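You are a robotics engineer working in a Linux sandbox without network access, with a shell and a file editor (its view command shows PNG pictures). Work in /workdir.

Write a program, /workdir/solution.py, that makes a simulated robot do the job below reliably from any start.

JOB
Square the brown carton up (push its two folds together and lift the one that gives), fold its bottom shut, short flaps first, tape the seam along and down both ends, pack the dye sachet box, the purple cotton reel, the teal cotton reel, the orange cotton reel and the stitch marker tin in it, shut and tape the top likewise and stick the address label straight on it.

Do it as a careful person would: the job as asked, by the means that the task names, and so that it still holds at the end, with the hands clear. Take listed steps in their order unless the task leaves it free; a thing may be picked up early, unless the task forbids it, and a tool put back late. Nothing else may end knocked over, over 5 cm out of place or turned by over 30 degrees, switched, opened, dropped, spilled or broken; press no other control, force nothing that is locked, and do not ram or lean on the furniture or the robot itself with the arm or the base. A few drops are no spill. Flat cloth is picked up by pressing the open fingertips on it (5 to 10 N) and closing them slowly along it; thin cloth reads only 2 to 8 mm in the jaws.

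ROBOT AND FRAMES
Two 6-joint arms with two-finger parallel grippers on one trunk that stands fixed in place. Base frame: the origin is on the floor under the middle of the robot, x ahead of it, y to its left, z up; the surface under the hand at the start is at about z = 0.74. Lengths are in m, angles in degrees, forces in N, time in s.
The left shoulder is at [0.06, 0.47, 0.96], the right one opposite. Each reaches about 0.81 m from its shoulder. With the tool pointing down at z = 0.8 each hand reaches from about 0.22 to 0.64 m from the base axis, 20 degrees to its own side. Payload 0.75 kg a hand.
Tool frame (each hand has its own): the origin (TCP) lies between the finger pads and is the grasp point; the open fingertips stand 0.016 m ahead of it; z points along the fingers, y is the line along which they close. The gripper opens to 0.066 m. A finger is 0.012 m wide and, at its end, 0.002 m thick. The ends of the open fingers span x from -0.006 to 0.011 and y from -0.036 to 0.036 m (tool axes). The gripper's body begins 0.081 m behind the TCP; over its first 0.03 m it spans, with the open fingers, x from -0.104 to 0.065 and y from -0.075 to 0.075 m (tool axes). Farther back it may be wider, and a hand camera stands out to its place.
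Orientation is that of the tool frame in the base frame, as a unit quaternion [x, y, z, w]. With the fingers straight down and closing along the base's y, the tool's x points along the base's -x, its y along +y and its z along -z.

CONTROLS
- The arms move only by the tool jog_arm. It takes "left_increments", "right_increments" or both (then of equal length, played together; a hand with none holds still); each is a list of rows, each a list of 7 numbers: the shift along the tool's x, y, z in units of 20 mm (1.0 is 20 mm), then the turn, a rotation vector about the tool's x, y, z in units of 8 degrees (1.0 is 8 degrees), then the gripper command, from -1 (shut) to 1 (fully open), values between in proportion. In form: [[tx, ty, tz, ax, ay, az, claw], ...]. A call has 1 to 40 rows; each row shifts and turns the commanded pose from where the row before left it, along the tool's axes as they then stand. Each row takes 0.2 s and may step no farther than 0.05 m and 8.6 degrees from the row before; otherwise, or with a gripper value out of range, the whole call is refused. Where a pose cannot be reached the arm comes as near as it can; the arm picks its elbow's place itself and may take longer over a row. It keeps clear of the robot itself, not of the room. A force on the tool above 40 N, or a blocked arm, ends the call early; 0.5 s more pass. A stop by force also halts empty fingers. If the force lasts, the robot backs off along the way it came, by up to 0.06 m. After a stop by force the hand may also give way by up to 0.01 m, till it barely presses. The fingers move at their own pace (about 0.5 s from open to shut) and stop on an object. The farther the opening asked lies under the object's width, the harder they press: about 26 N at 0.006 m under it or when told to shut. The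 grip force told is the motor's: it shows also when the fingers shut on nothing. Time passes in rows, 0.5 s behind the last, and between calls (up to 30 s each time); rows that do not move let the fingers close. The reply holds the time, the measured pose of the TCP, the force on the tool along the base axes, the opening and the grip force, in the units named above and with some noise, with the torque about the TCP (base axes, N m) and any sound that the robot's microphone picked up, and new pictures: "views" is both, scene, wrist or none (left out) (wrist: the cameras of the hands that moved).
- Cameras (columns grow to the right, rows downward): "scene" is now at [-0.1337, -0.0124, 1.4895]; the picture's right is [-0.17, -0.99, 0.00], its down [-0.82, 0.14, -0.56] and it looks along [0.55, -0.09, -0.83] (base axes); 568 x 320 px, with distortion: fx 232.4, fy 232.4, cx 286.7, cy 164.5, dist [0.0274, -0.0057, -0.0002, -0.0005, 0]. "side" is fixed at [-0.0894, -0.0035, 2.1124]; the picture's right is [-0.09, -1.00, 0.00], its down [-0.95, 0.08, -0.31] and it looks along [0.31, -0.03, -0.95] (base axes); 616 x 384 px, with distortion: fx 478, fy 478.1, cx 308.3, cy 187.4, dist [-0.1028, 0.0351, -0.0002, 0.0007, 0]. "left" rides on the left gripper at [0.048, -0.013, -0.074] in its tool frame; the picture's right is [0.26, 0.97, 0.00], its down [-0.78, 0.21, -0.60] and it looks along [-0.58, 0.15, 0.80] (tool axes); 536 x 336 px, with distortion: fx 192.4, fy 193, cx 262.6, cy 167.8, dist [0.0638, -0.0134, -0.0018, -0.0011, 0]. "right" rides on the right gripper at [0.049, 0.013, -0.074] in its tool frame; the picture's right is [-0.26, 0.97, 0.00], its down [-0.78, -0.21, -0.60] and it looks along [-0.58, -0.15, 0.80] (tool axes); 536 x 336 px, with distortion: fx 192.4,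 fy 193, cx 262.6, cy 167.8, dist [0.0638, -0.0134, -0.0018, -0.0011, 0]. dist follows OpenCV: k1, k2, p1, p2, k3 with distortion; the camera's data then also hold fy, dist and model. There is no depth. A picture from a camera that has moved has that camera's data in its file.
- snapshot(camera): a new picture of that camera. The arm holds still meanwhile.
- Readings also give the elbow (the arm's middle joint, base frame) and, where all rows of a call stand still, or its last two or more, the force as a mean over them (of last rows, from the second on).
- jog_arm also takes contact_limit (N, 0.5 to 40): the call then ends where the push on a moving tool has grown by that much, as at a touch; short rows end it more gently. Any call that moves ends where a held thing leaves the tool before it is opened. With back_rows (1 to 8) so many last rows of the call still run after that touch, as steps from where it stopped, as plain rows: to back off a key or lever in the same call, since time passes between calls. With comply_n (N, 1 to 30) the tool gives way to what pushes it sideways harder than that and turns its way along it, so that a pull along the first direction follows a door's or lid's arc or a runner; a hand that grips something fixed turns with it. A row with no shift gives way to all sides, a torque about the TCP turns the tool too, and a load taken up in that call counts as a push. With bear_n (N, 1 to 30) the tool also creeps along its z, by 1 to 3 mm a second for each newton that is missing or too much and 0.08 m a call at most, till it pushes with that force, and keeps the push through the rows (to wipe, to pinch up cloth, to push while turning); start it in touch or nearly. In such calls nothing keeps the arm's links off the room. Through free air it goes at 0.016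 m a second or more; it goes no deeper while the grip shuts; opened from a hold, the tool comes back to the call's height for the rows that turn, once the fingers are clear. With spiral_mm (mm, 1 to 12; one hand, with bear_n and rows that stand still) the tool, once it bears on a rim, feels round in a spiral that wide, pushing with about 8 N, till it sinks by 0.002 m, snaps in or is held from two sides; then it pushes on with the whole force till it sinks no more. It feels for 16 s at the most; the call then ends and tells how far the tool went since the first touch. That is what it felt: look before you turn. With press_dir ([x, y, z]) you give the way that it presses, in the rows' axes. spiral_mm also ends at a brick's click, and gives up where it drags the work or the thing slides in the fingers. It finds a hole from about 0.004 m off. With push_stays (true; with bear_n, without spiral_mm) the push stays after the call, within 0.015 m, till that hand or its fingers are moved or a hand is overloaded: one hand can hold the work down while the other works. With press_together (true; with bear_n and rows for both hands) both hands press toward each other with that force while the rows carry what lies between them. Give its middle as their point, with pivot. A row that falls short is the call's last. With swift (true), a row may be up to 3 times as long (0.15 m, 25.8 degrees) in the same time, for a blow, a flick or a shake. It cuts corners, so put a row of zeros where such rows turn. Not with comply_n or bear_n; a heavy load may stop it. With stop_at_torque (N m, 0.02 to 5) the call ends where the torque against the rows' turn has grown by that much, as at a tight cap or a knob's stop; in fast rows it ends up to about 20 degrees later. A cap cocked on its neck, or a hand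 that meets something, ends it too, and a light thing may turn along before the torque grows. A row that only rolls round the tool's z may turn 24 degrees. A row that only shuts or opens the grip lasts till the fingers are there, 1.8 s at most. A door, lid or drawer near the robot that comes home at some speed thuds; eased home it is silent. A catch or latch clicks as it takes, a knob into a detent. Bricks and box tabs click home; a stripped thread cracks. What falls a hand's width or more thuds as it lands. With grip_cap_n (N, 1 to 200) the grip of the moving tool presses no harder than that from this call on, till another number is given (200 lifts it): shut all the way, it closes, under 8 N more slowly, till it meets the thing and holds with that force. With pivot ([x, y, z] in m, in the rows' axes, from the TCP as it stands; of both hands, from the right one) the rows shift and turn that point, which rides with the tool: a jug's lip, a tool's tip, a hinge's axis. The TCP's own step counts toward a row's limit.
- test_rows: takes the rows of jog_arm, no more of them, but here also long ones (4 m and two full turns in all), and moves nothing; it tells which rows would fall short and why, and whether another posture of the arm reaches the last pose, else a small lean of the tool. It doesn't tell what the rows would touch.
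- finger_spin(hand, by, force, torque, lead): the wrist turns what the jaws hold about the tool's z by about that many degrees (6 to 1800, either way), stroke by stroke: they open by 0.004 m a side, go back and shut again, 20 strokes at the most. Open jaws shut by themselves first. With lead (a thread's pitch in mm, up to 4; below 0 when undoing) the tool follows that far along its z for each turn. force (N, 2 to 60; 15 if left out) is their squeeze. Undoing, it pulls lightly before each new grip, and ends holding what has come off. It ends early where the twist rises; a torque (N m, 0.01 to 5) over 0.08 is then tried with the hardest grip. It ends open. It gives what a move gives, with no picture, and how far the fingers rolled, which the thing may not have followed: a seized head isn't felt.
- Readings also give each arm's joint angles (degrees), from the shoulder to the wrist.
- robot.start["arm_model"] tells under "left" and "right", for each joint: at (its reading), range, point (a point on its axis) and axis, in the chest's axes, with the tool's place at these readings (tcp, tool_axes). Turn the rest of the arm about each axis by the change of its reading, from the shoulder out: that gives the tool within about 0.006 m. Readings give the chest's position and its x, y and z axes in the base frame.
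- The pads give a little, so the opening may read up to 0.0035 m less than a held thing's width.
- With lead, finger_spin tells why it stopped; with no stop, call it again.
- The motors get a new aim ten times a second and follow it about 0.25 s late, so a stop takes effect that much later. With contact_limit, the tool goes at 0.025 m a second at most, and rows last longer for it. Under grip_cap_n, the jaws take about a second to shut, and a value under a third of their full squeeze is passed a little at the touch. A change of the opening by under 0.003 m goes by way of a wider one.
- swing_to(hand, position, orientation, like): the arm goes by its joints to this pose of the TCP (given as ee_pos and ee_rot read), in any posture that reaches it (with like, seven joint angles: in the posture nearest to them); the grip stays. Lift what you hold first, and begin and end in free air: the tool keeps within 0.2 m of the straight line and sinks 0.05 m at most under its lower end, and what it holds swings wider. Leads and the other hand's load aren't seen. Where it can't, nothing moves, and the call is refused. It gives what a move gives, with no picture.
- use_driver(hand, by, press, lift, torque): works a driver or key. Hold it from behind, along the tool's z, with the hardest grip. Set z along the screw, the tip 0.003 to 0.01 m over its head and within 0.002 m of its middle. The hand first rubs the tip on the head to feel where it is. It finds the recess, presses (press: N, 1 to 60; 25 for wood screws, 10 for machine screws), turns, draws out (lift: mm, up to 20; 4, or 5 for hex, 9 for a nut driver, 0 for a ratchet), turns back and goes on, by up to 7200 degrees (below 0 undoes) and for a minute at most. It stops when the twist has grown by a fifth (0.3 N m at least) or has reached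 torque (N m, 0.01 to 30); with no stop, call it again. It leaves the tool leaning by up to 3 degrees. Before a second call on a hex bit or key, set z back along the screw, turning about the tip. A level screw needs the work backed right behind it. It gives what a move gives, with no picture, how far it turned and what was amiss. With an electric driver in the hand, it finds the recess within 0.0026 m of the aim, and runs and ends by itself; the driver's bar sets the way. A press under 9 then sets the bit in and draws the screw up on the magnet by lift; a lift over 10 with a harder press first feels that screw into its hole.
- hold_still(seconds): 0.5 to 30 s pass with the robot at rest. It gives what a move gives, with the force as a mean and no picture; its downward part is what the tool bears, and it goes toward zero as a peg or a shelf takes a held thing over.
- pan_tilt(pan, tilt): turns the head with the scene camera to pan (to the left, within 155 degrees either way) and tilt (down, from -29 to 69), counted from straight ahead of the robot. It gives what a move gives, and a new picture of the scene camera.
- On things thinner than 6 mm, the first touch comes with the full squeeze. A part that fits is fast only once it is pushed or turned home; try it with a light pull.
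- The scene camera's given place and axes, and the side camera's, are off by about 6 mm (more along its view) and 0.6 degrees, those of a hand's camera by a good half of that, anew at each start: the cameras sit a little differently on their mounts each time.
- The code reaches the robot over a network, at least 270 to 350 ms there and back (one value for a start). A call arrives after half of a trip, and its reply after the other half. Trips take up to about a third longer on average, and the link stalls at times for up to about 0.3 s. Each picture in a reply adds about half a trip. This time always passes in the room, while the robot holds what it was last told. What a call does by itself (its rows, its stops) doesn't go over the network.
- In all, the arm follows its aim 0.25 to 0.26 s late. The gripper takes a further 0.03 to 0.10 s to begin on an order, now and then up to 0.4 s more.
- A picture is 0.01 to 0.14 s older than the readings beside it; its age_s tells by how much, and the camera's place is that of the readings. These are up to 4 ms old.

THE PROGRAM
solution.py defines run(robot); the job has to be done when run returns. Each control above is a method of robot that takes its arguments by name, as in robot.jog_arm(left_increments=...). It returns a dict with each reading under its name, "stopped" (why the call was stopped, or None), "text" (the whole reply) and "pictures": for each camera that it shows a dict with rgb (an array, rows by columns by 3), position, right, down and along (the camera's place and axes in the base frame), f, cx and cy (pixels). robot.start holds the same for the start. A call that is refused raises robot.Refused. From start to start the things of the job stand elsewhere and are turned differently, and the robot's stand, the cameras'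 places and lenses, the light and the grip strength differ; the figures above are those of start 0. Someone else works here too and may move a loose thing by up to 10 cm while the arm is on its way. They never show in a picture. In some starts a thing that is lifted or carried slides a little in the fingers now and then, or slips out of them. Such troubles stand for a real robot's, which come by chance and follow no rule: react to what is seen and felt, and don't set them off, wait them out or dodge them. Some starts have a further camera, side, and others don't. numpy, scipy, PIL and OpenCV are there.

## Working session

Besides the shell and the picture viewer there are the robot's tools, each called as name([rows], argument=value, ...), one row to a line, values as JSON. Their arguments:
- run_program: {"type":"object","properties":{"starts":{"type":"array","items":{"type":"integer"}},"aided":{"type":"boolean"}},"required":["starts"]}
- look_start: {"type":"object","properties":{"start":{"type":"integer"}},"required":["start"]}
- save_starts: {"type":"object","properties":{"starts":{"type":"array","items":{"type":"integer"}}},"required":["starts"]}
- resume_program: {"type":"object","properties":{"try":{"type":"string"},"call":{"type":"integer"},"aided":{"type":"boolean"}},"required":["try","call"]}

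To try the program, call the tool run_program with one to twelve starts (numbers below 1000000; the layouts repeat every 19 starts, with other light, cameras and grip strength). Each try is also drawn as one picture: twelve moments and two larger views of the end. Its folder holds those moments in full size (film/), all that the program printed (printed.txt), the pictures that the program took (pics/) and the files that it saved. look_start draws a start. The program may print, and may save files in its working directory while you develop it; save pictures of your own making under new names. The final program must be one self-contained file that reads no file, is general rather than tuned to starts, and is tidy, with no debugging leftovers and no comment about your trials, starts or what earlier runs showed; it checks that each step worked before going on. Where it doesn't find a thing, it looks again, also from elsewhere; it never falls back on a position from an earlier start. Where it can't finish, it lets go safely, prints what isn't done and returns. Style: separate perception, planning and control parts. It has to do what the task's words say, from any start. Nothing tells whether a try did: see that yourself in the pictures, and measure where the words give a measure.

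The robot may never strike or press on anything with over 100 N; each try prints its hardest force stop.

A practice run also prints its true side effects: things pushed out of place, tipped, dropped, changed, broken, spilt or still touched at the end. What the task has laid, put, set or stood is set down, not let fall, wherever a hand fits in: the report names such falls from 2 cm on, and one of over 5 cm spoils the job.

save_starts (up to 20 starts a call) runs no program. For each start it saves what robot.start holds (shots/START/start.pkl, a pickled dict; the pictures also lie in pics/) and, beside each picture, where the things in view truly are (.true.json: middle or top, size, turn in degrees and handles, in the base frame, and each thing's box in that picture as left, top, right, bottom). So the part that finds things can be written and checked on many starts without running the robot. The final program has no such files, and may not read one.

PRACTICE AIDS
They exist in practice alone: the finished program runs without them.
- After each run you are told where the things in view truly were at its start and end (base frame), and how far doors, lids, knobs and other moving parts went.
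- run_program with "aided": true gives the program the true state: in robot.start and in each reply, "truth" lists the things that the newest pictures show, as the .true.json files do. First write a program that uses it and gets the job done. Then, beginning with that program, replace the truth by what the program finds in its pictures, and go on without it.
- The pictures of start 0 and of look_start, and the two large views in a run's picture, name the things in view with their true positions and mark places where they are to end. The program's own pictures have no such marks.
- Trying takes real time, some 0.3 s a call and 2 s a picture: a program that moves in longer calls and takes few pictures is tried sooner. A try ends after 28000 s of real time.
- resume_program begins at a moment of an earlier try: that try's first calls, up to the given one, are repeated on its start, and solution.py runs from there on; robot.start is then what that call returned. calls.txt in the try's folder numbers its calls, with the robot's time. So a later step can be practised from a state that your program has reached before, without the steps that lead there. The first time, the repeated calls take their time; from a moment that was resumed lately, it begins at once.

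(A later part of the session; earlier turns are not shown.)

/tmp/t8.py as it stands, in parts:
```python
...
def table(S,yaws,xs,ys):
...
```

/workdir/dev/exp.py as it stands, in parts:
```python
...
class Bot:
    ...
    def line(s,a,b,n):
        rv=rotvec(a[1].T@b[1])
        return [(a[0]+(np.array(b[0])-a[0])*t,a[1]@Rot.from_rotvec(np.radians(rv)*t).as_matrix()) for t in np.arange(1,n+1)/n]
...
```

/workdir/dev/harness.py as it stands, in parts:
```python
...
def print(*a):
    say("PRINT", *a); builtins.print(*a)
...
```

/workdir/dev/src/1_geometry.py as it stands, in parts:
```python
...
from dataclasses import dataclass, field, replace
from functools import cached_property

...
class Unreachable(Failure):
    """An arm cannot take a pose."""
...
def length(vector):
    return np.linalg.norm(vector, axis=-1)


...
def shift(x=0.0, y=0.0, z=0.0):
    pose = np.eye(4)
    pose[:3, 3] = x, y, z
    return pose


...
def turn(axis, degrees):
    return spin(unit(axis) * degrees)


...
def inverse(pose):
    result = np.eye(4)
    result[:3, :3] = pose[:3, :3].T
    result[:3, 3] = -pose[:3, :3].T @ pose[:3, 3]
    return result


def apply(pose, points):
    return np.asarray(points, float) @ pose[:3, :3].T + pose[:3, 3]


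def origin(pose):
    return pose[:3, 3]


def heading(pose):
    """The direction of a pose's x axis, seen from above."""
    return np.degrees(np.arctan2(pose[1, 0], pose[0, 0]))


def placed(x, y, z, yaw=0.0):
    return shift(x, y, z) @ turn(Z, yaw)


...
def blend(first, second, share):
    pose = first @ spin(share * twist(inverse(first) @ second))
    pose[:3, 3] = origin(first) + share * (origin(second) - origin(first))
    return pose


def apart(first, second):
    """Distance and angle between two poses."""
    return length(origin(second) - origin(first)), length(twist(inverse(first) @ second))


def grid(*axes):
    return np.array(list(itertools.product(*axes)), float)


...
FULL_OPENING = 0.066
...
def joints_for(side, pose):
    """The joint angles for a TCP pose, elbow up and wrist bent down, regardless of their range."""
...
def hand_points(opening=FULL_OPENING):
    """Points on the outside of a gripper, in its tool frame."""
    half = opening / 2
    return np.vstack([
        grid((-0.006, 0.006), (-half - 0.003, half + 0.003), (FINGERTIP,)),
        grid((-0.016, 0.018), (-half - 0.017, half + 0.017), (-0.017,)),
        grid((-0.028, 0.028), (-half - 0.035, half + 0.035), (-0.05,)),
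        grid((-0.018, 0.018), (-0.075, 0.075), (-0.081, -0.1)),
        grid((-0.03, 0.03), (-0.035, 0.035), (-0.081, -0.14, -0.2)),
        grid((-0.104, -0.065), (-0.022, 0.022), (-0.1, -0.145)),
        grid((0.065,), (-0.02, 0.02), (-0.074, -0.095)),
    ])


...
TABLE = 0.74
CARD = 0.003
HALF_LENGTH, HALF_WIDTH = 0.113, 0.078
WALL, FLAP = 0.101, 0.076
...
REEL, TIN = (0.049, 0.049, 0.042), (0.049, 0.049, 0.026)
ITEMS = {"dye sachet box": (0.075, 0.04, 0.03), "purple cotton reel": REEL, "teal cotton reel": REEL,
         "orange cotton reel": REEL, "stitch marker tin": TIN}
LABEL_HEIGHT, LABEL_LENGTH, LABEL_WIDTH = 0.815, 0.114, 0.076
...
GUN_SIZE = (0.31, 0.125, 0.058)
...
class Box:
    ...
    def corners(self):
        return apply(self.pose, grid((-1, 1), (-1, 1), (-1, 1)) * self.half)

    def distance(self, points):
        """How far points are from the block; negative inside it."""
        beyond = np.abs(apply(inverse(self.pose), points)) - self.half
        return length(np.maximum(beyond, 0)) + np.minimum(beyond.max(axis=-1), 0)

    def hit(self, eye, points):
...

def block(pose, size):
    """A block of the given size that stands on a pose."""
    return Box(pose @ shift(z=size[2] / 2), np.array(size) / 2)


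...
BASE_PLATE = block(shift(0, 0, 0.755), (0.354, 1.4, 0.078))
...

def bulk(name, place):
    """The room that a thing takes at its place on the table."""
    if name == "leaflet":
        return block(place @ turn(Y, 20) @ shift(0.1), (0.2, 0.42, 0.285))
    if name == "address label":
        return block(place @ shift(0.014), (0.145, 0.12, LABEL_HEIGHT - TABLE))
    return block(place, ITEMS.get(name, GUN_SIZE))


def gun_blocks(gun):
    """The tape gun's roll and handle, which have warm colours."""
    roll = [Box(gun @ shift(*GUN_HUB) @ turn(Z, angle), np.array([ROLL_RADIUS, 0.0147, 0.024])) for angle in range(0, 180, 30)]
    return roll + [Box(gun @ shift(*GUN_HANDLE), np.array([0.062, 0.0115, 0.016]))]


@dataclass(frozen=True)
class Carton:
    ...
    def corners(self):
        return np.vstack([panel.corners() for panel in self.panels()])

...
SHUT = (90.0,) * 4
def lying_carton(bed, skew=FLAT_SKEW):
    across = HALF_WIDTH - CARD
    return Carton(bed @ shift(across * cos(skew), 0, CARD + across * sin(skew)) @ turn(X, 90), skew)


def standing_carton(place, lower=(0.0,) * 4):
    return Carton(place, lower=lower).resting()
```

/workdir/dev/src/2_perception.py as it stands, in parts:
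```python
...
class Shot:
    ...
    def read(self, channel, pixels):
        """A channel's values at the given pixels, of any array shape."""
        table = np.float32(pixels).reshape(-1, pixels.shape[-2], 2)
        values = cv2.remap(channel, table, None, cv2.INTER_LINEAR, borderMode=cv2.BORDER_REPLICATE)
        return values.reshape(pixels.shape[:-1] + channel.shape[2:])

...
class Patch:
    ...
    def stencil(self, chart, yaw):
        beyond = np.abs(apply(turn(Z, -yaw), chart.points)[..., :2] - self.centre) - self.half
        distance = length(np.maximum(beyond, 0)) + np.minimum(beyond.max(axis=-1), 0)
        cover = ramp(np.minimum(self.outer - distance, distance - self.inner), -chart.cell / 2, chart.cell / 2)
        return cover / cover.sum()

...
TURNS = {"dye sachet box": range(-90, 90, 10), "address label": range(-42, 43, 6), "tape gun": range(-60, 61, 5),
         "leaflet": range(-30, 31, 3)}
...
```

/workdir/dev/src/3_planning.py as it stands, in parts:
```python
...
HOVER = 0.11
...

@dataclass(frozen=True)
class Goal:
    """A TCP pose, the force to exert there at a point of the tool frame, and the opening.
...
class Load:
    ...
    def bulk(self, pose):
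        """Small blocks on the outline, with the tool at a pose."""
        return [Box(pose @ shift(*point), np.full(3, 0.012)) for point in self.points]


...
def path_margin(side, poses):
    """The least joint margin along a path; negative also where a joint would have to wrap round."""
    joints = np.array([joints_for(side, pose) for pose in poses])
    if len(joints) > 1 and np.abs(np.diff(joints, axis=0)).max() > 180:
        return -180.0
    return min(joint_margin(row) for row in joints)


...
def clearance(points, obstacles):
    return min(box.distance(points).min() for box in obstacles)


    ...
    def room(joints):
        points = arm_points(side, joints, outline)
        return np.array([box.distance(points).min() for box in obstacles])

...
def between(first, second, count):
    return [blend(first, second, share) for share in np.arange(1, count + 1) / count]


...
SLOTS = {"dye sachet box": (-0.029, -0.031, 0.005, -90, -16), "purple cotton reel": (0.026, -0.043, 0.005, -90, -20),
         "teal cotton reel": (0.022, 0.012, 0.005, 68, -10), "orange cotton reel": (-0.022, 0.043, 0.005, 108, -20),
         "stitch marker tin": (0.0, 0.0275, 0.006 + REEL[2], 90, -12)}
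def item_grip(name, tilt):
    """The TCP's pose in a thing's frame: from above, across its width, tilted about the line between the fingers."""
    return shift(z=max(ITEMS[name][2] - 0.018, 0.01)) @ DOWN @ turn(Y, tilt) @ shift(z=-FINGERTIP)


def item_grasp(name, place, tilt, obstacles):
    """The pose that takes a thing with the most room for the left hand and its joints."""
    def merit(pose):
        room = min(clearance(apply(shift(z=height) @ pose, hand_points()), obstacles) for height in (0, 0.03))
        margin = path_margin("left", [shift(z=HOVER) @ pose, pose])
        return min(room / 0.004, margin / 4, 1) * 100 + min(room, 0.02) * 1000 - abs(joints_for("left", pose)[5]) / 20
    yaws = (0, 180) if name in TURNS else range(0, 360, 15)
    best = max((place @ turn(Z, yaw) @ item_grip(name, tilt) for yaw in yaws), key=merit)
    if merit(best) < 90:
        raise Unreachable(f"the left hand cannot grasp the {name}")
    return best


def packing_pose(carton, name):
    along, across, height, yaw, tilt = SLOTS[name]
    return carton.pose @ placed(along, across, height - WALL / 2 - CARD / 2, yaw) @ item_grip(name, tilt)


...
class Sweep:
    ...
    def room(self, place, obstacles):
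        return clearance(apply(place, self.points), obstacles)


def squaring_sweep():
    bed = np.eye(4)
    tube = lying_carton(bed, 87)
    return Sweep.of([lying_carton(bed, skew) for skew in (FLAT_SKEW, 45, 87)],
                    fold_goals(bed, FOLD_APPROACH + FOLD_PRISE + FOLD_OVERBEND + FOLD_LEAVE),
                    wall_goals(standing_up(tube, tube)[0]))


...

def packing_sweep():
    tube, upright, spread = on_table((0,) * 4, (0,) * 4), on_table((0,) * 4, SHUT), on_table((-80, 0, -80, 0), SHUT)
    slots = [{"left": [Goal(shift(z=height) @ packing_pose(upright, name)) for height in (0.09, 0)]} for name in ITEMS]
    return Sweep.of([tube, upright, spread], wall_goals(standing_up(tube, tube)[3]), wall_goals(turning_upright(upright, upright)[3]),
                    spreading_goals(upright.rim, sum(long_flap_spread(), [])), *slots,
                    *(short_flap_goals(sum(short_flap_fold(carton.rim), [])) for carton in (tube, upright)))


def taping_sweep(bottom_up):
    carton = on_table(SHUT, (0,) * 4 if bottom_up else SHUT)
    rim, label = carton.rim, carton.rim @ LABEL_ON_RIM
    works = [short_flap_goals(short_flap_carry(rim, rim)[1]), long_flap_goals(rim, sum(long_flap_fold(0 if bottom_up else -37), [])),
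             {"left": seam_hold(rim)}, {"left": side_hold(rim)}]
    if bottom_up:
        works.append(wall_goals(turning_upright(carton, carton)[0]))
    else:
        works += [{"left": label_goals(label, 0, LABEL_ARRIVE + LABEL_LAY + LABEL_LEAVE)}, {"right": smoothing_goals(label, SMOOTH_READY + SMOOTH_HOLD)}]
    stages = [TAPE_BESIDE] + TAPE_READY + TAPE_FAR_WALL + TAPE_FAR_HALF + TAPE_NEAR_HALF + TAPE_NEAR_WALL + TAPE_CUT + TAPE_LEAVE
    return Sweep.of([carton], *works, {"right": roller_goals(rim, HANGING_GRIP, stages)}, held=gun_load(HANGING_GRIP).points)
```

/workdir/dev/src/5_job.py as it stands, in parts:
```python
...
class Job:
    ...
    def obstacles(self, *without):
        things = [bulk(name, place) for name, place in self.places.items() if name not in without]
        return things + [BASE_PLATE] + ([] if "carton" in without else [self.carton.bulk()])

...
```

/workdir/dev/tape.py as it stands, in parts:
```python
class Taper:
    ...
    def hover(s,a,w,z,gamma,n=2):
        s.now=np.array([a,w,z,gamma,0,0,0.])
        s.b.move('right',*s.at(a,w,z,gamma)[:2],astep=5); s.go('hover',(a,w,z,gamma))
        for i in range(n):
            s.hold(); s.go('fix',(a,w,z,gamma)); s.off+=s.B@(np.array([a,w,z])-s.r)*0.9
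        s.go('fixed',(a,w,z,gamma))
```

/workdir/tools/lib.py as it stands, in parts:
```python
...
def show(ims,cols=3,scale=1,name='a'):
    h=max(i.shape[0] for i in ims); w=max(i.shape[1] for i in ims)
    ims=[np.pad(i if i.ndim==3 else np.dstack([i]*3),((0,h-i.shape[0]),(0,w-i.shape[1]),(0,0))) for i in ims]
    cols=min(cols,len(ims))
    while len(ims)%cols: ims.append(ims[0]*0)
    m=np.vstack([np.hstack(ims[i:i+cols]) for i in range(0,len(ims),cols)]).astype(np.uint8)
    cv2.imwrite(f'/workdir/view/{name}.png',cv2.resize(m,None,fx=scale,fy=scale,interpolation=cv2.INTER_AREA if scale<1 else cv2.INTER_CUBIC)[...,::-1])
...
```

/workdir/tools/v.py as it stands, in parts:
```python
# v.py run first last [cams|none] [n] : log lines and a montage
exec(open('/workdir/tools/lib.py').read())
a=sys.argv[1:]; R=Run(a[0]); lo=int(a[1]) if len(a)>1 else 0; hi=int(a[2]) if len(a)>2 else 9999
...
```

```bash
cd /workdir && python3 - <<'EOF'
p='/workdir/dev/src/1_geometry.py'; s=open(p).read()
s=s.replace('''        beyond = np.abs(apply(inverse(self.pose), points)) - self.half
        return length(np.maximum(beyond, 0)) + np.minimum(beyond.max(axis=-1), 0)
''','''        return outside(np.abs(apply(inverse(self.pose), points)) - self.half)
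''')
s=s.replace('''def block(pose, size):''','''class Drum(Box):
    """The upright cylinder that fills a block."""

    def distance(self, points):
        local = apply(inverse(self.pose), points)
        return outside(np.stack([length(local[..., :2]), np.abs(local[..., 2])], axis=-1) - self.half[1:])


def block(pose, size):''')
s=s.replace('''@dataclass(frozen=True)
class Box:''','''def outside(beyond):
    """The distance from a shape, given how far a point lies beyond each pair of its sides."""
    return length(np.maximum(beyond, 0)) + np.minimum(beyond.max(axis=-1), 0)


@dataclass(frozen=True)
class Box:''')
a=s.index('def bulk(name, place):'); b=s.index('def gun_blocks(')
s=s[:a]+'''def bulk(name, place):
    """The room that a thing takes at its place on the table."""
    if name == "leaflet":
        return [block(place @ turn(Y, 20) @ shift(0.1), (0.2, 0.42, 0.285))]
    if name == "address label":
        return [block(place @ shift(0.026), (0.118, 0.12, LABEL_HEIGHT - TABLE)),
                block(place @ shift(z=LABEL_HEIGHT - TABLE - 0.01), (LABEL_LENGTH, LABEL_WIDTH, 0.01))]
    box = block(place, ITEMS.get(name, GUN_SIZE))
    return [Drum(box.pose, box.half) if box.half[0] == box.half[1] else box]


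def bulks(places, *without):
    return [box for name, place in places.items() if name not in without for box in bulk(name, place)]


'''+s[b:]
s=s.replace('''        grid((-0.018, 0.018), (-0.075, 0.075), (-0.081, -0.1)),''','''        grid((-0.018, 0.018), (-0.075, 0.075), (-0.081, -0.1)),
        grid((-0.016, 0.018), (-half - 0.01, half + 0.01), (0.0,)) * (0.65, 1, 1),''')
open(p,'w').write(s)

p='/workdir/dev/src/2_perception.py'; s=open(p).read()
s=s.replace('''        beyond = np.abs(apply(turn(Z, -yaw), chart.points)[..., :2] - self.centre) - self.half
        distance = length(np.maximum(beyond, 0)) + np.minimum(beyond.max(axis=-1), 0)
''','''        distance = outside(np.abs(apply(turn(Z, -yaw), chart.points)[..., :2] - self.centre) - self.half)
''')
open(p,'w').write(s)

p='/workdir/dev/src/3_planning.py'; s=open(p).read()
a=s.index('def item_grasp('); b=s.index('def packing_pose(')
s=s[:a]+'''def hover(pose):
    """Where the hand's camera has a thing in view before it is taken."""
    return pose @ shift(z=-HOVER)


def grasp_ease(pose, obstacles):
    """1 or more where the left hand has room enough to come, open its fingers and lift."""
    margin = path_margin("left", [hover(pose), pose, shift(z=HOVER) @ pose])
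    if margin < 0:
        return margin
    passed = [apply(step, hand_points()) for step in (pose, pose @ shift(z=-0.03), shift(z=0.03) @ pose, hover(pose), shift(z=HOVER) @ pose)]
    return min(clearance(np.vstack(passed), obstacles) / 0.005, margin / 4)


def item_grasp(name, place, tilt, obstacles):
    """The pose that takes a thing with the most room for the left hand and its joints, or None."""
    def merit(pose):
        return min(grasp_ease(pose, obstacles), 4) - abs(joints_for("left", pose)[5]) / 400
    yaws = (0, 180) if name in TURNS else range(0, 360, 15)
    best = max((place @ turn(Z, yaw) @ item_grip(name, tilt) for yaw in yaws), key=merit)
    return best if grasp_ease(best, obstacles) >= 1 else None


'''+s[b:]
s+='''

def flat_outline(bed):
    return apply(bed, grid(np.linspace(0.001 - HALF_LENGTH, 2 * HALF_WIDTH + HALF_LENGTH, 20), np.linspace(-1, 1, 14) * (WALL / 2 + FLAP), (CARD,)))


def footprint(place):
    return apply(place, grid(np.linspace(-1, 1, 12) * HALF_LENGTH, np.linspace(-1, 1, 9) * HALF_WIDTH, (0.02,)))


def best_place(sweep, candidates, fixed, cost):
    """The place at the least cost among those that leave the joints and the sweep the most room."""
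    def merit(place):
        ease = min(sweep.margin(place) / 6, 1)
        return ease if ease < 0 else min(ease, sweep.room(place, fixed) / 0.018) - cost(place)
    best = max(candidates, key=merit)
    if sweep.margin(best) < 0:
        raise Unreachable("there is no place on the table where both arms can work")
    return best


def places_on(xs, ys, yaws):
    return [placed(x, y, TABLE, yaw) for x, y, yaw in grid(xs, ys, yaws)]


@dataclass(frozen=True)
class Stations:
    """Where the carton is squared, where it is stood and packed, and where its bottom and its top are taped."""
    bed: np.ndarray
    pack: np.ndarray
    bottom: np.ndarray
    top: np.ndarray

    def busy(self, bed=None):
        """The points near the table that the work passes through; bed is where the carton lies, if it still does."""
        points = [apply(self.pack, packing_sweep().points), apply(self.bottom, taping_sweep(True).points)]
        points += [footprint(place) for place in between(self.pack, self.bottom, 6)]
        if bed is not None:
            points += [apply(self.bed, squaring_sweep().points), flat_outline(blend(bed, self.bed, 0.5)), flat_outline(self.bed)]
        points = np.vstack(points)
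        return points[points[:, 2] < TABLE + REEL[2] + 0.015]


def choose_bed(bed, places):
    """Where the flat carton is best squared: where it lies, if that will do."""
    fixed = bulks(places, *ITEMS) + [BASE_PLATE]
    beds = [bed] + places_on(np.arange(0.315, 0.45, 0.01), np.arange(-0.2, -0.05, 0.02), (-90,))
    return best_place(squaring_sweep(), beds, fixed, lambda place: 0.25 * (place is not bed) + 0.5 * apart(place, bed)[0])


def choose_stations(bed, places, table):
    fixed = bulks(places, *ITEMS) + [BASE_PLATE]

    def overhang(place):
        return max(0.0, table.corners()[:, 0].min() - footprint(place)[:, 0].min())

    pack = best_place(packing_sweep(), places_on(np.arange(0.28, 0.345, 0.01), np.arange(-0.03, 0.025, 0.01), (-97, -90, -84)), fixed,
                      lambda place: 4 * overhang(place) + 2 * origin(place)[1])
    candidates = places_on(np.arange(0.31, 0.365, 0.005), np.arange(-0.115, -0.05, 0.01), (-42, -39, -36, -33))
    bottom, top = (best_place(taping_sweep(bottom_up), candidates, fixed, lambda place: overhang(place) + origin(place)[1])
                   for bottom_up in (True, False))
    return Stations(choose_bed(bed, places), pack, bottom, top)


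# ---- Moving things out of the way ----------------------------------------------------

@dataclass(frozen=True)
class Clearing:
    """Plans where the things wait: out of the busy points, and where they can be taken for packing."""
    busy: np.ndarray
    table: Box
    carton: Box
    open_carton: Box

    def misplaced(self, places):
        """The things that cannot stay where they are."""
        return [name for name in ITEMS if name in places and not self.fine(name, places)]

    def fine(self, name, places):
        packed = list(ITEMS)[:list(ITEMS).index(name) + 1]
        around = bulks(places, *packed) + [BASE_PLATE, self.open_carton]
        return (clearance(self.busy, bulk(name, places[name])) > 0.01
                and item_grasp(name, places[name], SLOTS[name][4], around) is not None)

    def spots(self, name, places):
        """Free places for a thing, those with more room round them first."""
        (near, _, _), (_, left, _) = self.table.corners().min(axis=0), self.table.corners().max(axis=0)
        others, spots = bulks(places, name), []
        for spot in places_on(np.arange(near + 0.015, 0.6, 0.015), np.arange(left - 0.03, 0.0, -0.015), (0, 45, 90, 135) if name in TURNS else (0,)):
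            outline = apply(spot, grid((-1, 0, 1), (-1, 0, 1), (0.5,)) * ITEMS[name] * (0.5, 0.5, 1))
            gaps = clearance(self.busy, bulk(name, spot)) - 0.02, clearance(outline, others + [self.carton]) - 0.01
            if min(gaps) > 0:
                spots.append((min(gaps[0], 0.02) + min(gaps[1], 0.02) + 0.02 * length(origin(spot) - origin(self.open_carton.pose)), spot))
        return [spot for _, spot in sorted(spots, key=lambda entry: -entry[0])]

    def moves(self, name, places):
        """Yields tilts of the hand and places with which a thing can be moved and is then fine."""
        around = bulks(places, name) + [BASE_PLATE, self.carton]
        tilts = [tilt for tilt in (0, -20, 20, -35, 35) if item_grasp(name, places[name], tilt, around) is not None]
        good = [other for other in ITEMS if other in places and (other == name or self.fine(other, places))]
        for spot in self.spots(name, places) if tilts else []:
            after = {**places, name: spot}
            if self.fine(name, after) and all(self.fine(other, after) for other in good if length(origin(after[other]) - origin(spot)) < 0.15):
                for tilt in tilts:
                    if item_grasp(name, spot, tilt, around) is not None:
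                        yield tilt, spot
                        break

    def plan(self, places):
        """Moves, each a name, a tilt and a place, after which all things are fine; None if there are none."""
        names = self.misplaced(places)
        if not names:
            return []
        for name in names:
            for tilt, spot in itertools.islice(self.moves(name, places), 0, 12, 6):
                rest = self.plan({**places, name: spot})
                if rest is not None:
                    return [(name, tilt, spot)] + rest
        return None
'''
for f in ('squaring_sweep','packing_sweep','taping_sweep'): s=s.replace('def '+f,'@cache\ndef '+f)
open(p,'w').write(s)
p='/workdir/dev/src/1_geometry.py'; s=open(p).read()
s=s.replace('import cached_property','import cache, cached_property')
open(p,'w').write(s)
p='/workdir/dev/src/5_job.py'; s=open(p).read()
s=s.replace('''        things = [bulk(name, place) for name, place in self.places.items() if name not in without]
        return things + [BASE_PLATE]''','''        return bulks(self.places, *without) + [BASE_PLATE]''')
open(p,'w').write(s)
EOF
cat > tools/plan.py <<'EOF'
# plan.py starts... : stations and parking per layout, drawn
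exec(open('/workdir/tools/lib.py').read())
L=pickle.load(open('/workdir/dev/layouts.pkl','rb')); ims=[]
for s in map(int,sys.argv[1:]):
    t=time.time(); d=L[s]; P=d['places']; table=Box(*d['table']); St=choose_stations(d['bed'],P,table); t1=time.time()-t
    fixed=bulks(P,*ITEMS)+[BASE_PLATE]
    f=lambda pl,S:'(%.3f %.3f %.0f m%.0f r%.0f)'%(*origin(pl)[:2],heading(pl),S.margin(pl),1000*S.room(pl,fixed))
    busy=St.busy(d['bed']); C=Clearing(busy,table,lying_carton(d['bed']).bulk(),replace(standing_carton(St.pack,SHUT),upper=(-37,0,-37,0)).bulk())
    bad=C.misplaced(P); pl=C.plan(P)
    print(s,'slide %.0f'%(1000*apart(St.bed,d['bed'])[0]),f(St.bed,squaring_sweep()),f(St.pack,packing_sweep()),f(St.bottom,taping_sweep(True)),f(St.top,taping_sweep(False)),[n[:3] for n in bad],pl and [(n[:3],t) for n,t,_ in pl],'%.0f+%.0fs'%(t1,time.time()-t-t1),flush=True)
    im=np.full((260,400,3),255,np.uint8); px=lambda p:(int((0.5-p[1])*450),int((0.7-p[0])*450))
    def poly(b,c,fill=False):
        if isinstance(b,Drum): cv2.circle(im,px(origin(b.pose)),11,c,-1 if fill else 1)
        else:
            h=cv2.convexHull(np.array([px(p) for p in b.corners()])); cv2.fillPoly(im,[h],c) if fill else cv2.polylines(im,[h],True,c)
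    poly(table,(215,230,250),True)
    for p in busy: cv2.circle(im,px(p),1,(200,160,100),-1)
    for b in fixed+[C.carton]: poly(b,(0,0,0))
    col=dict(zip(ITEMS,[(255,0,255),(120,0,160),(0,150,150),(255,120,0),(90,90,90)]))
    for n in ITEMS: poly(bulk(n,P[n])[0],col[n],not any(n==m for m,_,_ in pl or []))
    for n,_,sp in pl or []: poly(bulk(n,sp)[0],col[n],True); cv2.line(im,px(origin(P[n])),px(origin(sp)),col[n])
    cv2.putText(im,str(s),(3,14),0,0.5,(255,0,0),1); ims.append(im)
show(ims,4,1,name=os.environ.get('N','a'))
EOF
(N=b timeout 500 python3 tools/plan.py 0 1 2 4 6 7 8 9 10 11 12 14 > /tmp/b.txt 2>&1 &) ; timeout 500 python3 tools/plan.py 15 17 18 3 13 16 5; cat /tmp/b.txt
```

```text
15 slide 31 (0.415 -0.060 -90 m19 r19) (0.320 0.000 -90 m6 r21) (0.345 -0.095 -33 m6 r30) (0.360 -0.065 -39 m7 r19) ['dye', 'tea'] [('dye', 0), ('tea', 0)] 5+2s
17 slide 17 (0.375 -0.160 -90 m9 r19) (0.320 0.000 -90 m6 r21) (0.345 -0.095 -33 m6 r30) (0.360 -0.065 -39 m7 r19) ['dye', 'sti'] [('dye', 0), ('sti', 0)] 5+1s
18 slide 11 (0.325 -0.100 -90 m8 r22) (0.320 0.000 -90 m6 r21) (0.325 -0.095 -39 m8 r13) (0.355 -0.075 -39 m6 r14) ['dye', 'pur', 'ora', 'sti'] None 5+48s
3 slide 52 (0.315 -0.200 -90 m6 r12) (0.300 -0.010 -90 m7 r17) (0.340 -0.095 -36 m10 r20) (0.360 -0.095 -36 m5 r12) ['dye', 'pur', 'tea', 'ora', 'sti'] None 5+403s
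13 slide 65 (0.315 -0.200 -90 m6 r12) (0.310 0.000 -90 m8 r21) (0.320 -0.105 -39 m6 r8) (0.345 -0.115 -36 m3 r6) ['dye', 'pur', 'tea', 'ora', 'sti'] [('dye', 0), ('pur', -20), ('tea', 0), ('ora', -20), ('sti', 0)] 5+2s
16 slide 57 (0.325 -0.200 -90 m7 r22) (0.310 0.000 -90 m8 r21) (0.315 -0.115 -39 m3 r3) (0.340 -0.085 -42 m3 r8) ['dye', 'pur', 'ora', 'sti'] [('dye', 0), ('pur', -20), ('ora', 0), ('sti', -20)] 5+2s
5 slide 84 (0.325 -0.200 -90 m7 r22) (0.290 -0.020 -90 m6 r15) (0.320 -0.105 -39 m6 r6) (0.345 -0.065 -42 m5 r13) ['pur', 'tea', 'ora', 'sti'] [('pur', -20), ('tea', -20), ('ora', -20), ('sti', 0)] 5+1s
0 slide 43 (0.385 -0.160 -90 m7 r22) (0.310 0.000 -90 m8 r21) (0.330 -0.095 -36 m13 r18) (0.360 -0.065 -39 m7 r19) ['pur', 'tea', 'ora', 'sti'] None 5+46s
Traceback (most recent call last):
  File "/workdir/tools/plan.py", line 5, in <module>
    t=time.time(); d=L[s]; P=d['places']; table=Box(*d['table']); St=choose_stations(d['bed'],P,table); t1=time.time()-t
                                                                     ~~~~~~~~~~~~~~~^^^^^^^^^^^^^^^^^^
  File "/workdir/dev/src/3_planning.py", line 613, in choose_stations
    return Stations(choose_bed(bed, places), pack, bottom, top)
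                    ~~~~~~~~~~^^^^^^^^^^^^^
  File "/workdir/dev/src/3_planning.py", line 599, in choose_bed
    return best_place(squaring_sweep(), beds, fixed, lambda place: 0.25 * (place is not bed) + 0.5 * apart(place, bed)[0])
  File "/workdir/dev/src/3_planning.py", line 569, in best_place
    raise Unreachable("there is no place on the table where both arms can work")
Unreachable: there is no place on the table where both arms can work
```

View /workdir/view/a.png

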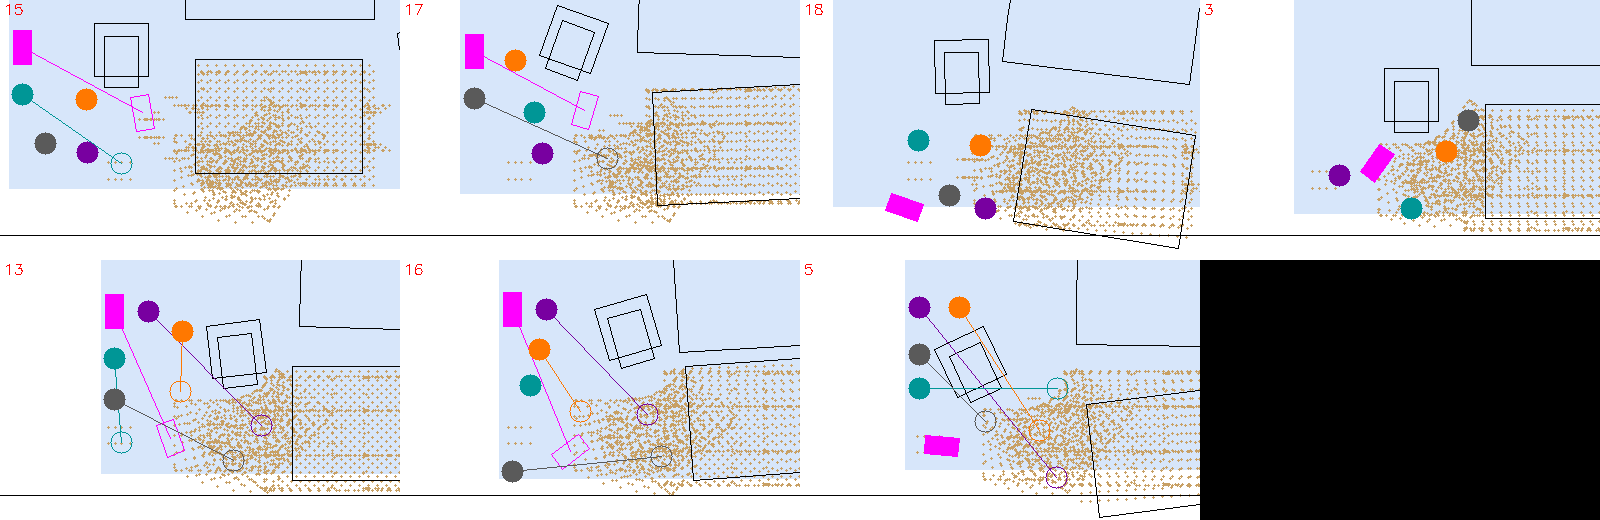

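```bash
cd /workdir && pkill -f plan.py; cat > /tmp/t9.py <<'EOF'
exec(open('/workdir/tools/lib.py').read())
L=pickle.load(open('/workdir/dev/layouts.pkl','rb'))
for s,d in sorted(L.items()):
    P=d['places']
    for n in ITEMS:
        around=bulks(P,n)+[BASE_PLATE,lying_carton(d['bed']).bulk()]
        e=[max(grasp_ease(P[n]@turn(Z,y)@item_grip(n,t),around) for y in ((0,180) if n in TURNS else range(0,360,15))) for t in (0,-20,20,-35,35,-50,50)]
        if max(e[:5])<2: print(s,n,origin(P[n])[:2],round(heading(P[n])),np.round(e,1))
EOF
python3 /tmp/t9.py
```

```text
0 stitch marker tin [0.533 0.047] 99 [-16.5  -0.5   0.9  -1.6  -1.6  -1.3  -1.3]
2 stitch marker tin [0.467 0.058] 30 [ 1.2  1.3  1.7  1.2  1.2 -0.2 -0.2]
3 stitch marker tin [ 0.432 -0.097] 177 [-16.5 -16.5 -16.5   0.3   0.3   0.4   0.4]
18 dye sachet box [0.238 0.268] -109 [-2.5 -0.9 -0.9  0.3  0.3 -0.9  1.5]
```

```bash
cd /workdir && python3 - <<'EOF'
p='/workdir/dev/src/3_planning.py'; s=open(p).read()
a=s.index('def grasp_ease('); b=s.index('def packing_pose(')
s=s[:a]+'''def wide_enough(name):
    """The opening with which the fingers go round a thing."""
    return min(ITEMS[name][1] + 0.016, FULL_OPENING)


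def grasp_ease(pose, opening, obstacles):
    """1 or more where the left hand has room enough to come, take a thing and lift it; negative where it cannot."""
    margin = path_margin("left", [hover(pose), pose, shift(z=0.06) @ pose])
    if margin < 0:
        return margin
    hand = hand_points(opening)
    passed = np.vstack([apply(step, hand) for step in (pose, pose @ shift(z=-0.03), hover(pose), shift(z=0.03) @ pose, shift(z=0.06) @ pose)])
    above_table = apply(pose, hand[hand[:, 2] < -0.04])[:, 2].min() - TABLE - 0.012
    return min(min(clearance(passed, obstacles), above_table) / 0.005, margin / 4)


def item_grasp(name, place, tilt, obstacles):
    """The pose that takes a thing with the most room for the left hand and its joints, and its ease."""
    yaws = (0, 180) if name in TURNS else range(0, 360, 15)
    poses = [place @ turn(Z, yaw) @ item_grip(name, tilt) for yaw in yaws]
    return max(((pose, min(grasp_ease(pose, wide_enough(name), obstacles), 4)) for pose in poses),
               key=lambda entry: entry[1] - abs(joints_for("left", entry[0])[5]) / 400)


'''+s[b:]
s=s.replace("np.arange(-0.2, -0.05, 0.02), (-90,))","np.arange(-0.19, 0.06, 0.02), (-90,))").replace("0.25 * (place is not bed)","0.45 * (place is not bed)")
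s=s.replace('''        ease = min(sweep.margin(place) / 6, 1)
        return ease if ease < 0 else''','''        ease = min(sweep.margin(place) / 6, 1)
        return -np.inf if ease < 0 else''')
a=s.index('    def fine(self, name, places):')
s=s[:a]+'''    def fine(self, name, places):
        packed = list(ITEMS)[:list(ITEMS).index(name) + 1]
        around = bulks(places, *packed) + [BASE_PLATE, self.open_carton]
        return clearance(self.busy, bulk(name, places[name])) > 0.01 and item_grasp(name, places[name], SLOTS[name][4], around)[1] >= 1.2

    def spots(self, name, places):
        """Free places for a thing: first those with room all round, and of them the nearest."""
        near, left = self.table.corners()[:, 0].min(), self.table.corners()[:, 1].max()
        others, spots = bulks(places, name) + [self.carton], []
        for spot in places_on(np.arange(near + 0.015, 0.6, 0.015), np.arange(left - 0.03, 0, -0.015), (0, 45, 90, 135) if name in TURNS else (0,)):
            outline = apply(spot, grid((-1, 0, 1), (-1, 0, 1), (0.5,)) * ITEMS[name] * (0.5, 0.5, 1))
            gaps = np.array([clearance(self.busy, bulk(name, spot)) - 0.018, clearance(outline, others) - 0.008,
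                             left - outline[:, 1].max(), outline[:, 0].min() - near + 0.015])
            if gaps.min() > 0:
                spots.append((np.minimum(gaps, 0.022).sum() - 0.03 * length(origin(spot) - (0.35, 0.2, TABLE)), spot))
        return [spot for _, spot in sorted(spots, key=lambda entry: -entry[0])]

    def move(self, name, places):
        """The hand's tilt and the place with which a thing can be moved and is then fine, and the ease of taking it."""
        around = bulks(places, name) + [BASE_PLATE, self.carton]
        eases = {tilt: min(item_grasp(name, places[name], tilt, around)[1], 2) for tilt in (0, -12, 12, -24, 24, -35, 35, -45)}
        tilts = [tilt for tilt in sorted(eases, key=lambda tilt: -eases[tilt]) if eases[tilt] > 0]
        good = [other for other in ITEMS if other in places and other != name and self.fine(other, places)]
        for spot in self.spots(name, places)[:80] if tilts else []:
            after = {**places, name: spot}
            if all(self.fine(other, after) for other in [name] + good if length(origin(after[other]) - origin(spot)) < 0.16):
                for tilt in tilts[:3]:
                    if item_grasp(name, spot, tilt, around)[1] >= 1.2:
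                        return tilt, spot, eases[tilt]
        return None

    def next_move(self, places):
        """The name, the hand's tilt and the new place of the thing to move next; None if none need or can be."""
        best = None
        for name in self.misplaced(places):
            move = self.move(name, places)
            if move is not None and (best is None or move[2] > best[3]):
                best = (name, *move)
                if move[2] >= 2:
                    break
        return best and best[:3]
'''
open(p,'w').write(s)
p='/workdir/tools/plan.py'; s=open(p).read()
s=s.replace("pl=C.plan(P)","pl=[]; Q=dict(P)\n    while (m:=C.next_move(Q)) and len(pl)<9: e=item_grasp(m[0],Q[m[0]],m[1],bulks(Q,m[0])+[BASE_PLATE,C.carton])[1]; pl.append((m[0],'%d e%.1f'%(m[1],e),m[2])); Q[m[0]]=m[2]")
s=s.replace("[n[:3] for n in bad],pl and [(n[:3],t) for n,t,_ in pl]","'LEFT' if C.misplaced(Q) else '',[n[:3] for n in C.misplaced(Q)],', '.join(n[:3]+' '+t for n,t,_ in pl)")
open(p,'w').write(s)
EOF
(N=b timeout 500 python3 tools/plan.py 1 2 4 6 7 8 9 10 11 12 14 > /tmp/b.txt 2>&1 &) ; timeout 500 python3 tools/plan.py 0 15 17 18 3 13 16 5; sleep 20; cat /tmp/b.txt; python3 -c "
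import cv2,numpy as np
cv2.imwrite('/workdir/view/c.png',np.vstack([cv2.imread('/workdir/view/a.png'),cv2.imread('/workdir/view/b.png')]))"
```

```text
0 slide 39 (0.385 -0.150 -90 m9 r18) (0.310 0.000 -90 m8 r21) (0.330 -0.095 -36 m13 r18) (0.360 -0.065 -39 m7 r19) LEFT ['sti'] pur 0 e4.0, tea 0 e4.0, ora 0 e3.5 6+1s
15 slide 0 (0.442 -0.045 -90 m18 r12) (0.320 0.000 -90 m6 r21) (0.345 -0.095 -33 m6 r30) (0.360 -0.065 -39 m7 r19)  [] dye 0 e4.0, tea 0 e4.0 5+2s
17 slide 21 (0.355 -0.170 -90 m9 r19) (0.320 0.000 -90 m6 r21) (0.345 -0.095 -33 m6 r30) (0.360 -0.065 -39 m7 r19)  [] dye 0 e3.3, sti 0 e4.0 5+1s
18 slide 13 (0.325 -0.110 -90 m7 r19) (0.320 0.000 -90 m6 r21) (0.325 -0.095 -39 m8 r13) (0.355 -0.075 -39 m6 r14)  [] pur 0 e4.0, ora 0 e4.0, sti 0 e4.0, dye -35 e1.3 6+6s
3 slide 61 (0.315 -0.190 -90 m6 r12) (0.300 -0.010 -90 m7 r17) (0.340 -0.095 -36 m10 r20) (0.360 -0.095 -36 m5 r12)  [] dye 0 e4.0, pur 0 e4.0, tea 0 e4.0, ora -12 e2.3, sti -35 e0.3 5+2s
13 slide 74 (0.315 -0.190 -90 m6 r9) (0.310 0.000 -90 m8 r21) (0.320 -0.105 -39 m6 r8) (0.345 -0.115 -36 m3 r6)  [] dye 0 e4.0, pur -12 e2.2, tea 0 e4.0, ora 0 e4.0, sti 0 e4.0 5+2s
16 slide 64 (0.345 -0.190 -90 m6 r19) (0.310 0.000 -90 m8 r21) (0.315 -0.115 -39 m3 r3) (0.340 -0.085 -42 m3 r8)  [] dye 0 e4.0, pur -12 e3.1, ora -12 e4.0, sti -12 e3.0 5+2s
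5 slide 92 (0.325 -0.190 -90 m7 r22) (0.290 -0.020 -90 m6 r15) (0.320 -0.105 -39 m6 r6) (0.345 -0.065 -42 m5 r13)  [] pur -35 e2.8, tea -24 e2.4, ora 0 e2.5, sti -12 e4.0 5+2s
1 slide 92 (0.325 0.050 -90 m5 r14) (0.320 0.000 -90 m6 r18) (0.345 -0.095 -36 m7 r19) (0.360 -0.065 -39 m7 r19)  [] dye 0 e3.2, pur 0 e4.0, ora 0 e4.0, sti 0 e4.0 6+3s
2 slide 71 (0.315 -0.070 -90 m7 r12) (0.310 0.000 -90 m8 r21) (0.340 -0.095 -36 m10 r20) (0.360 -0.065 -39 m7 r19)  [] pur 0 e4.0, ora 0 e4.0, sti 12 e3.1 5+2s
4 slide 24 (0.335 -0.190 -90 m8 r19) (0.310 0.000 -90 m8 r21) (0.345 -0.095 -33 m6 r30) (0.360 -0.065 -39 m7 r19)  [] pur 0 e4.0, tea 0 e4.0, ora 0 e2.0 6+1s
6 slide 31 (0.325 -0.150 -90 m7 r17) (0.290 -0.020 -90 m6 r15) (0.315 -0.115 -39 m3 r3) (0.340 -0.085 -42 m3 r7)  [] tea 0 e4.0, ora 0 e4.0, sti 0 e4.0 6+2s
7 slide 42 (0.365 -0.110 -90 m14 r18) (0.310 0.000 -90 m8 r21) (0.345 -0.095 -33 m6 r30) (0.360 -0.065 -39 m7 r19)  [] dye -12 e2.9, ora 0 e4.0 5+2s
8 slide 4 (0.335 -0.030 -90 m11 r19) (0.310 0.000 -90 m8 r21) (0.345 -0.095 -33 m6 r30) (0.360 -0.065 -39 m7 r19)  [] pur 0 e4.0, tea 0 e4.0, ora -24 e3.0 5+2s
9 slide 0 (0.342 -0.045 -90 m12 r12) (0.310 0.000 -90 m8 r21) (0.345 -0.095 -36 m7 r19) (0.360 -0.065 -39 m7 r19)  [] pur 0 e4.0, tea 0 e4.0, ora 0 e4.0 5+2s
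10 slide 45 (0.355 -0.170 -90 m9 r19) (0.310 0.000 -90 m8 r21) (0.345 -0.095 -33 m6 r30) (0.360 -0.065 -39 m7 r19)  [] dye -12 e4.0, pur -12 e3.9, tea 0 e4.0, sti 0 e4.0 5+2s
11 slide 38 (0.325 -0.170 -90 m7 r19) (0.280 -0.020 -90 m7 r15) (0.320 -0.105 -39 m6 r8) (0.345 -0.075 -42 m3 r10)  [] pur 0 e4.0, ora 0 e3.5, sti 0 e4.0 6+1s
12 slide 44 (0.325 -0.110 -90 m7 r19) (0.310 0.000 -90 m8 r20) (0.325 -0.095 -39 m8 r13) (0.345 -0.065 -42 m5 r13)  [] tea 0 e4.0, ora 0 e2.7, sti 0 e4.0 5+2s
14 slide 12 (0.345 -0.110 -90 m11 r19) (0.310 0.000 -90 m8 r21) (0.345 -0.095 -33 m6 r30) (0.360 -0.065 -39 m7 r19)  [] pur 0 e4.0, tea 0 e4.0, ora 0 e4.0 5+2s
```

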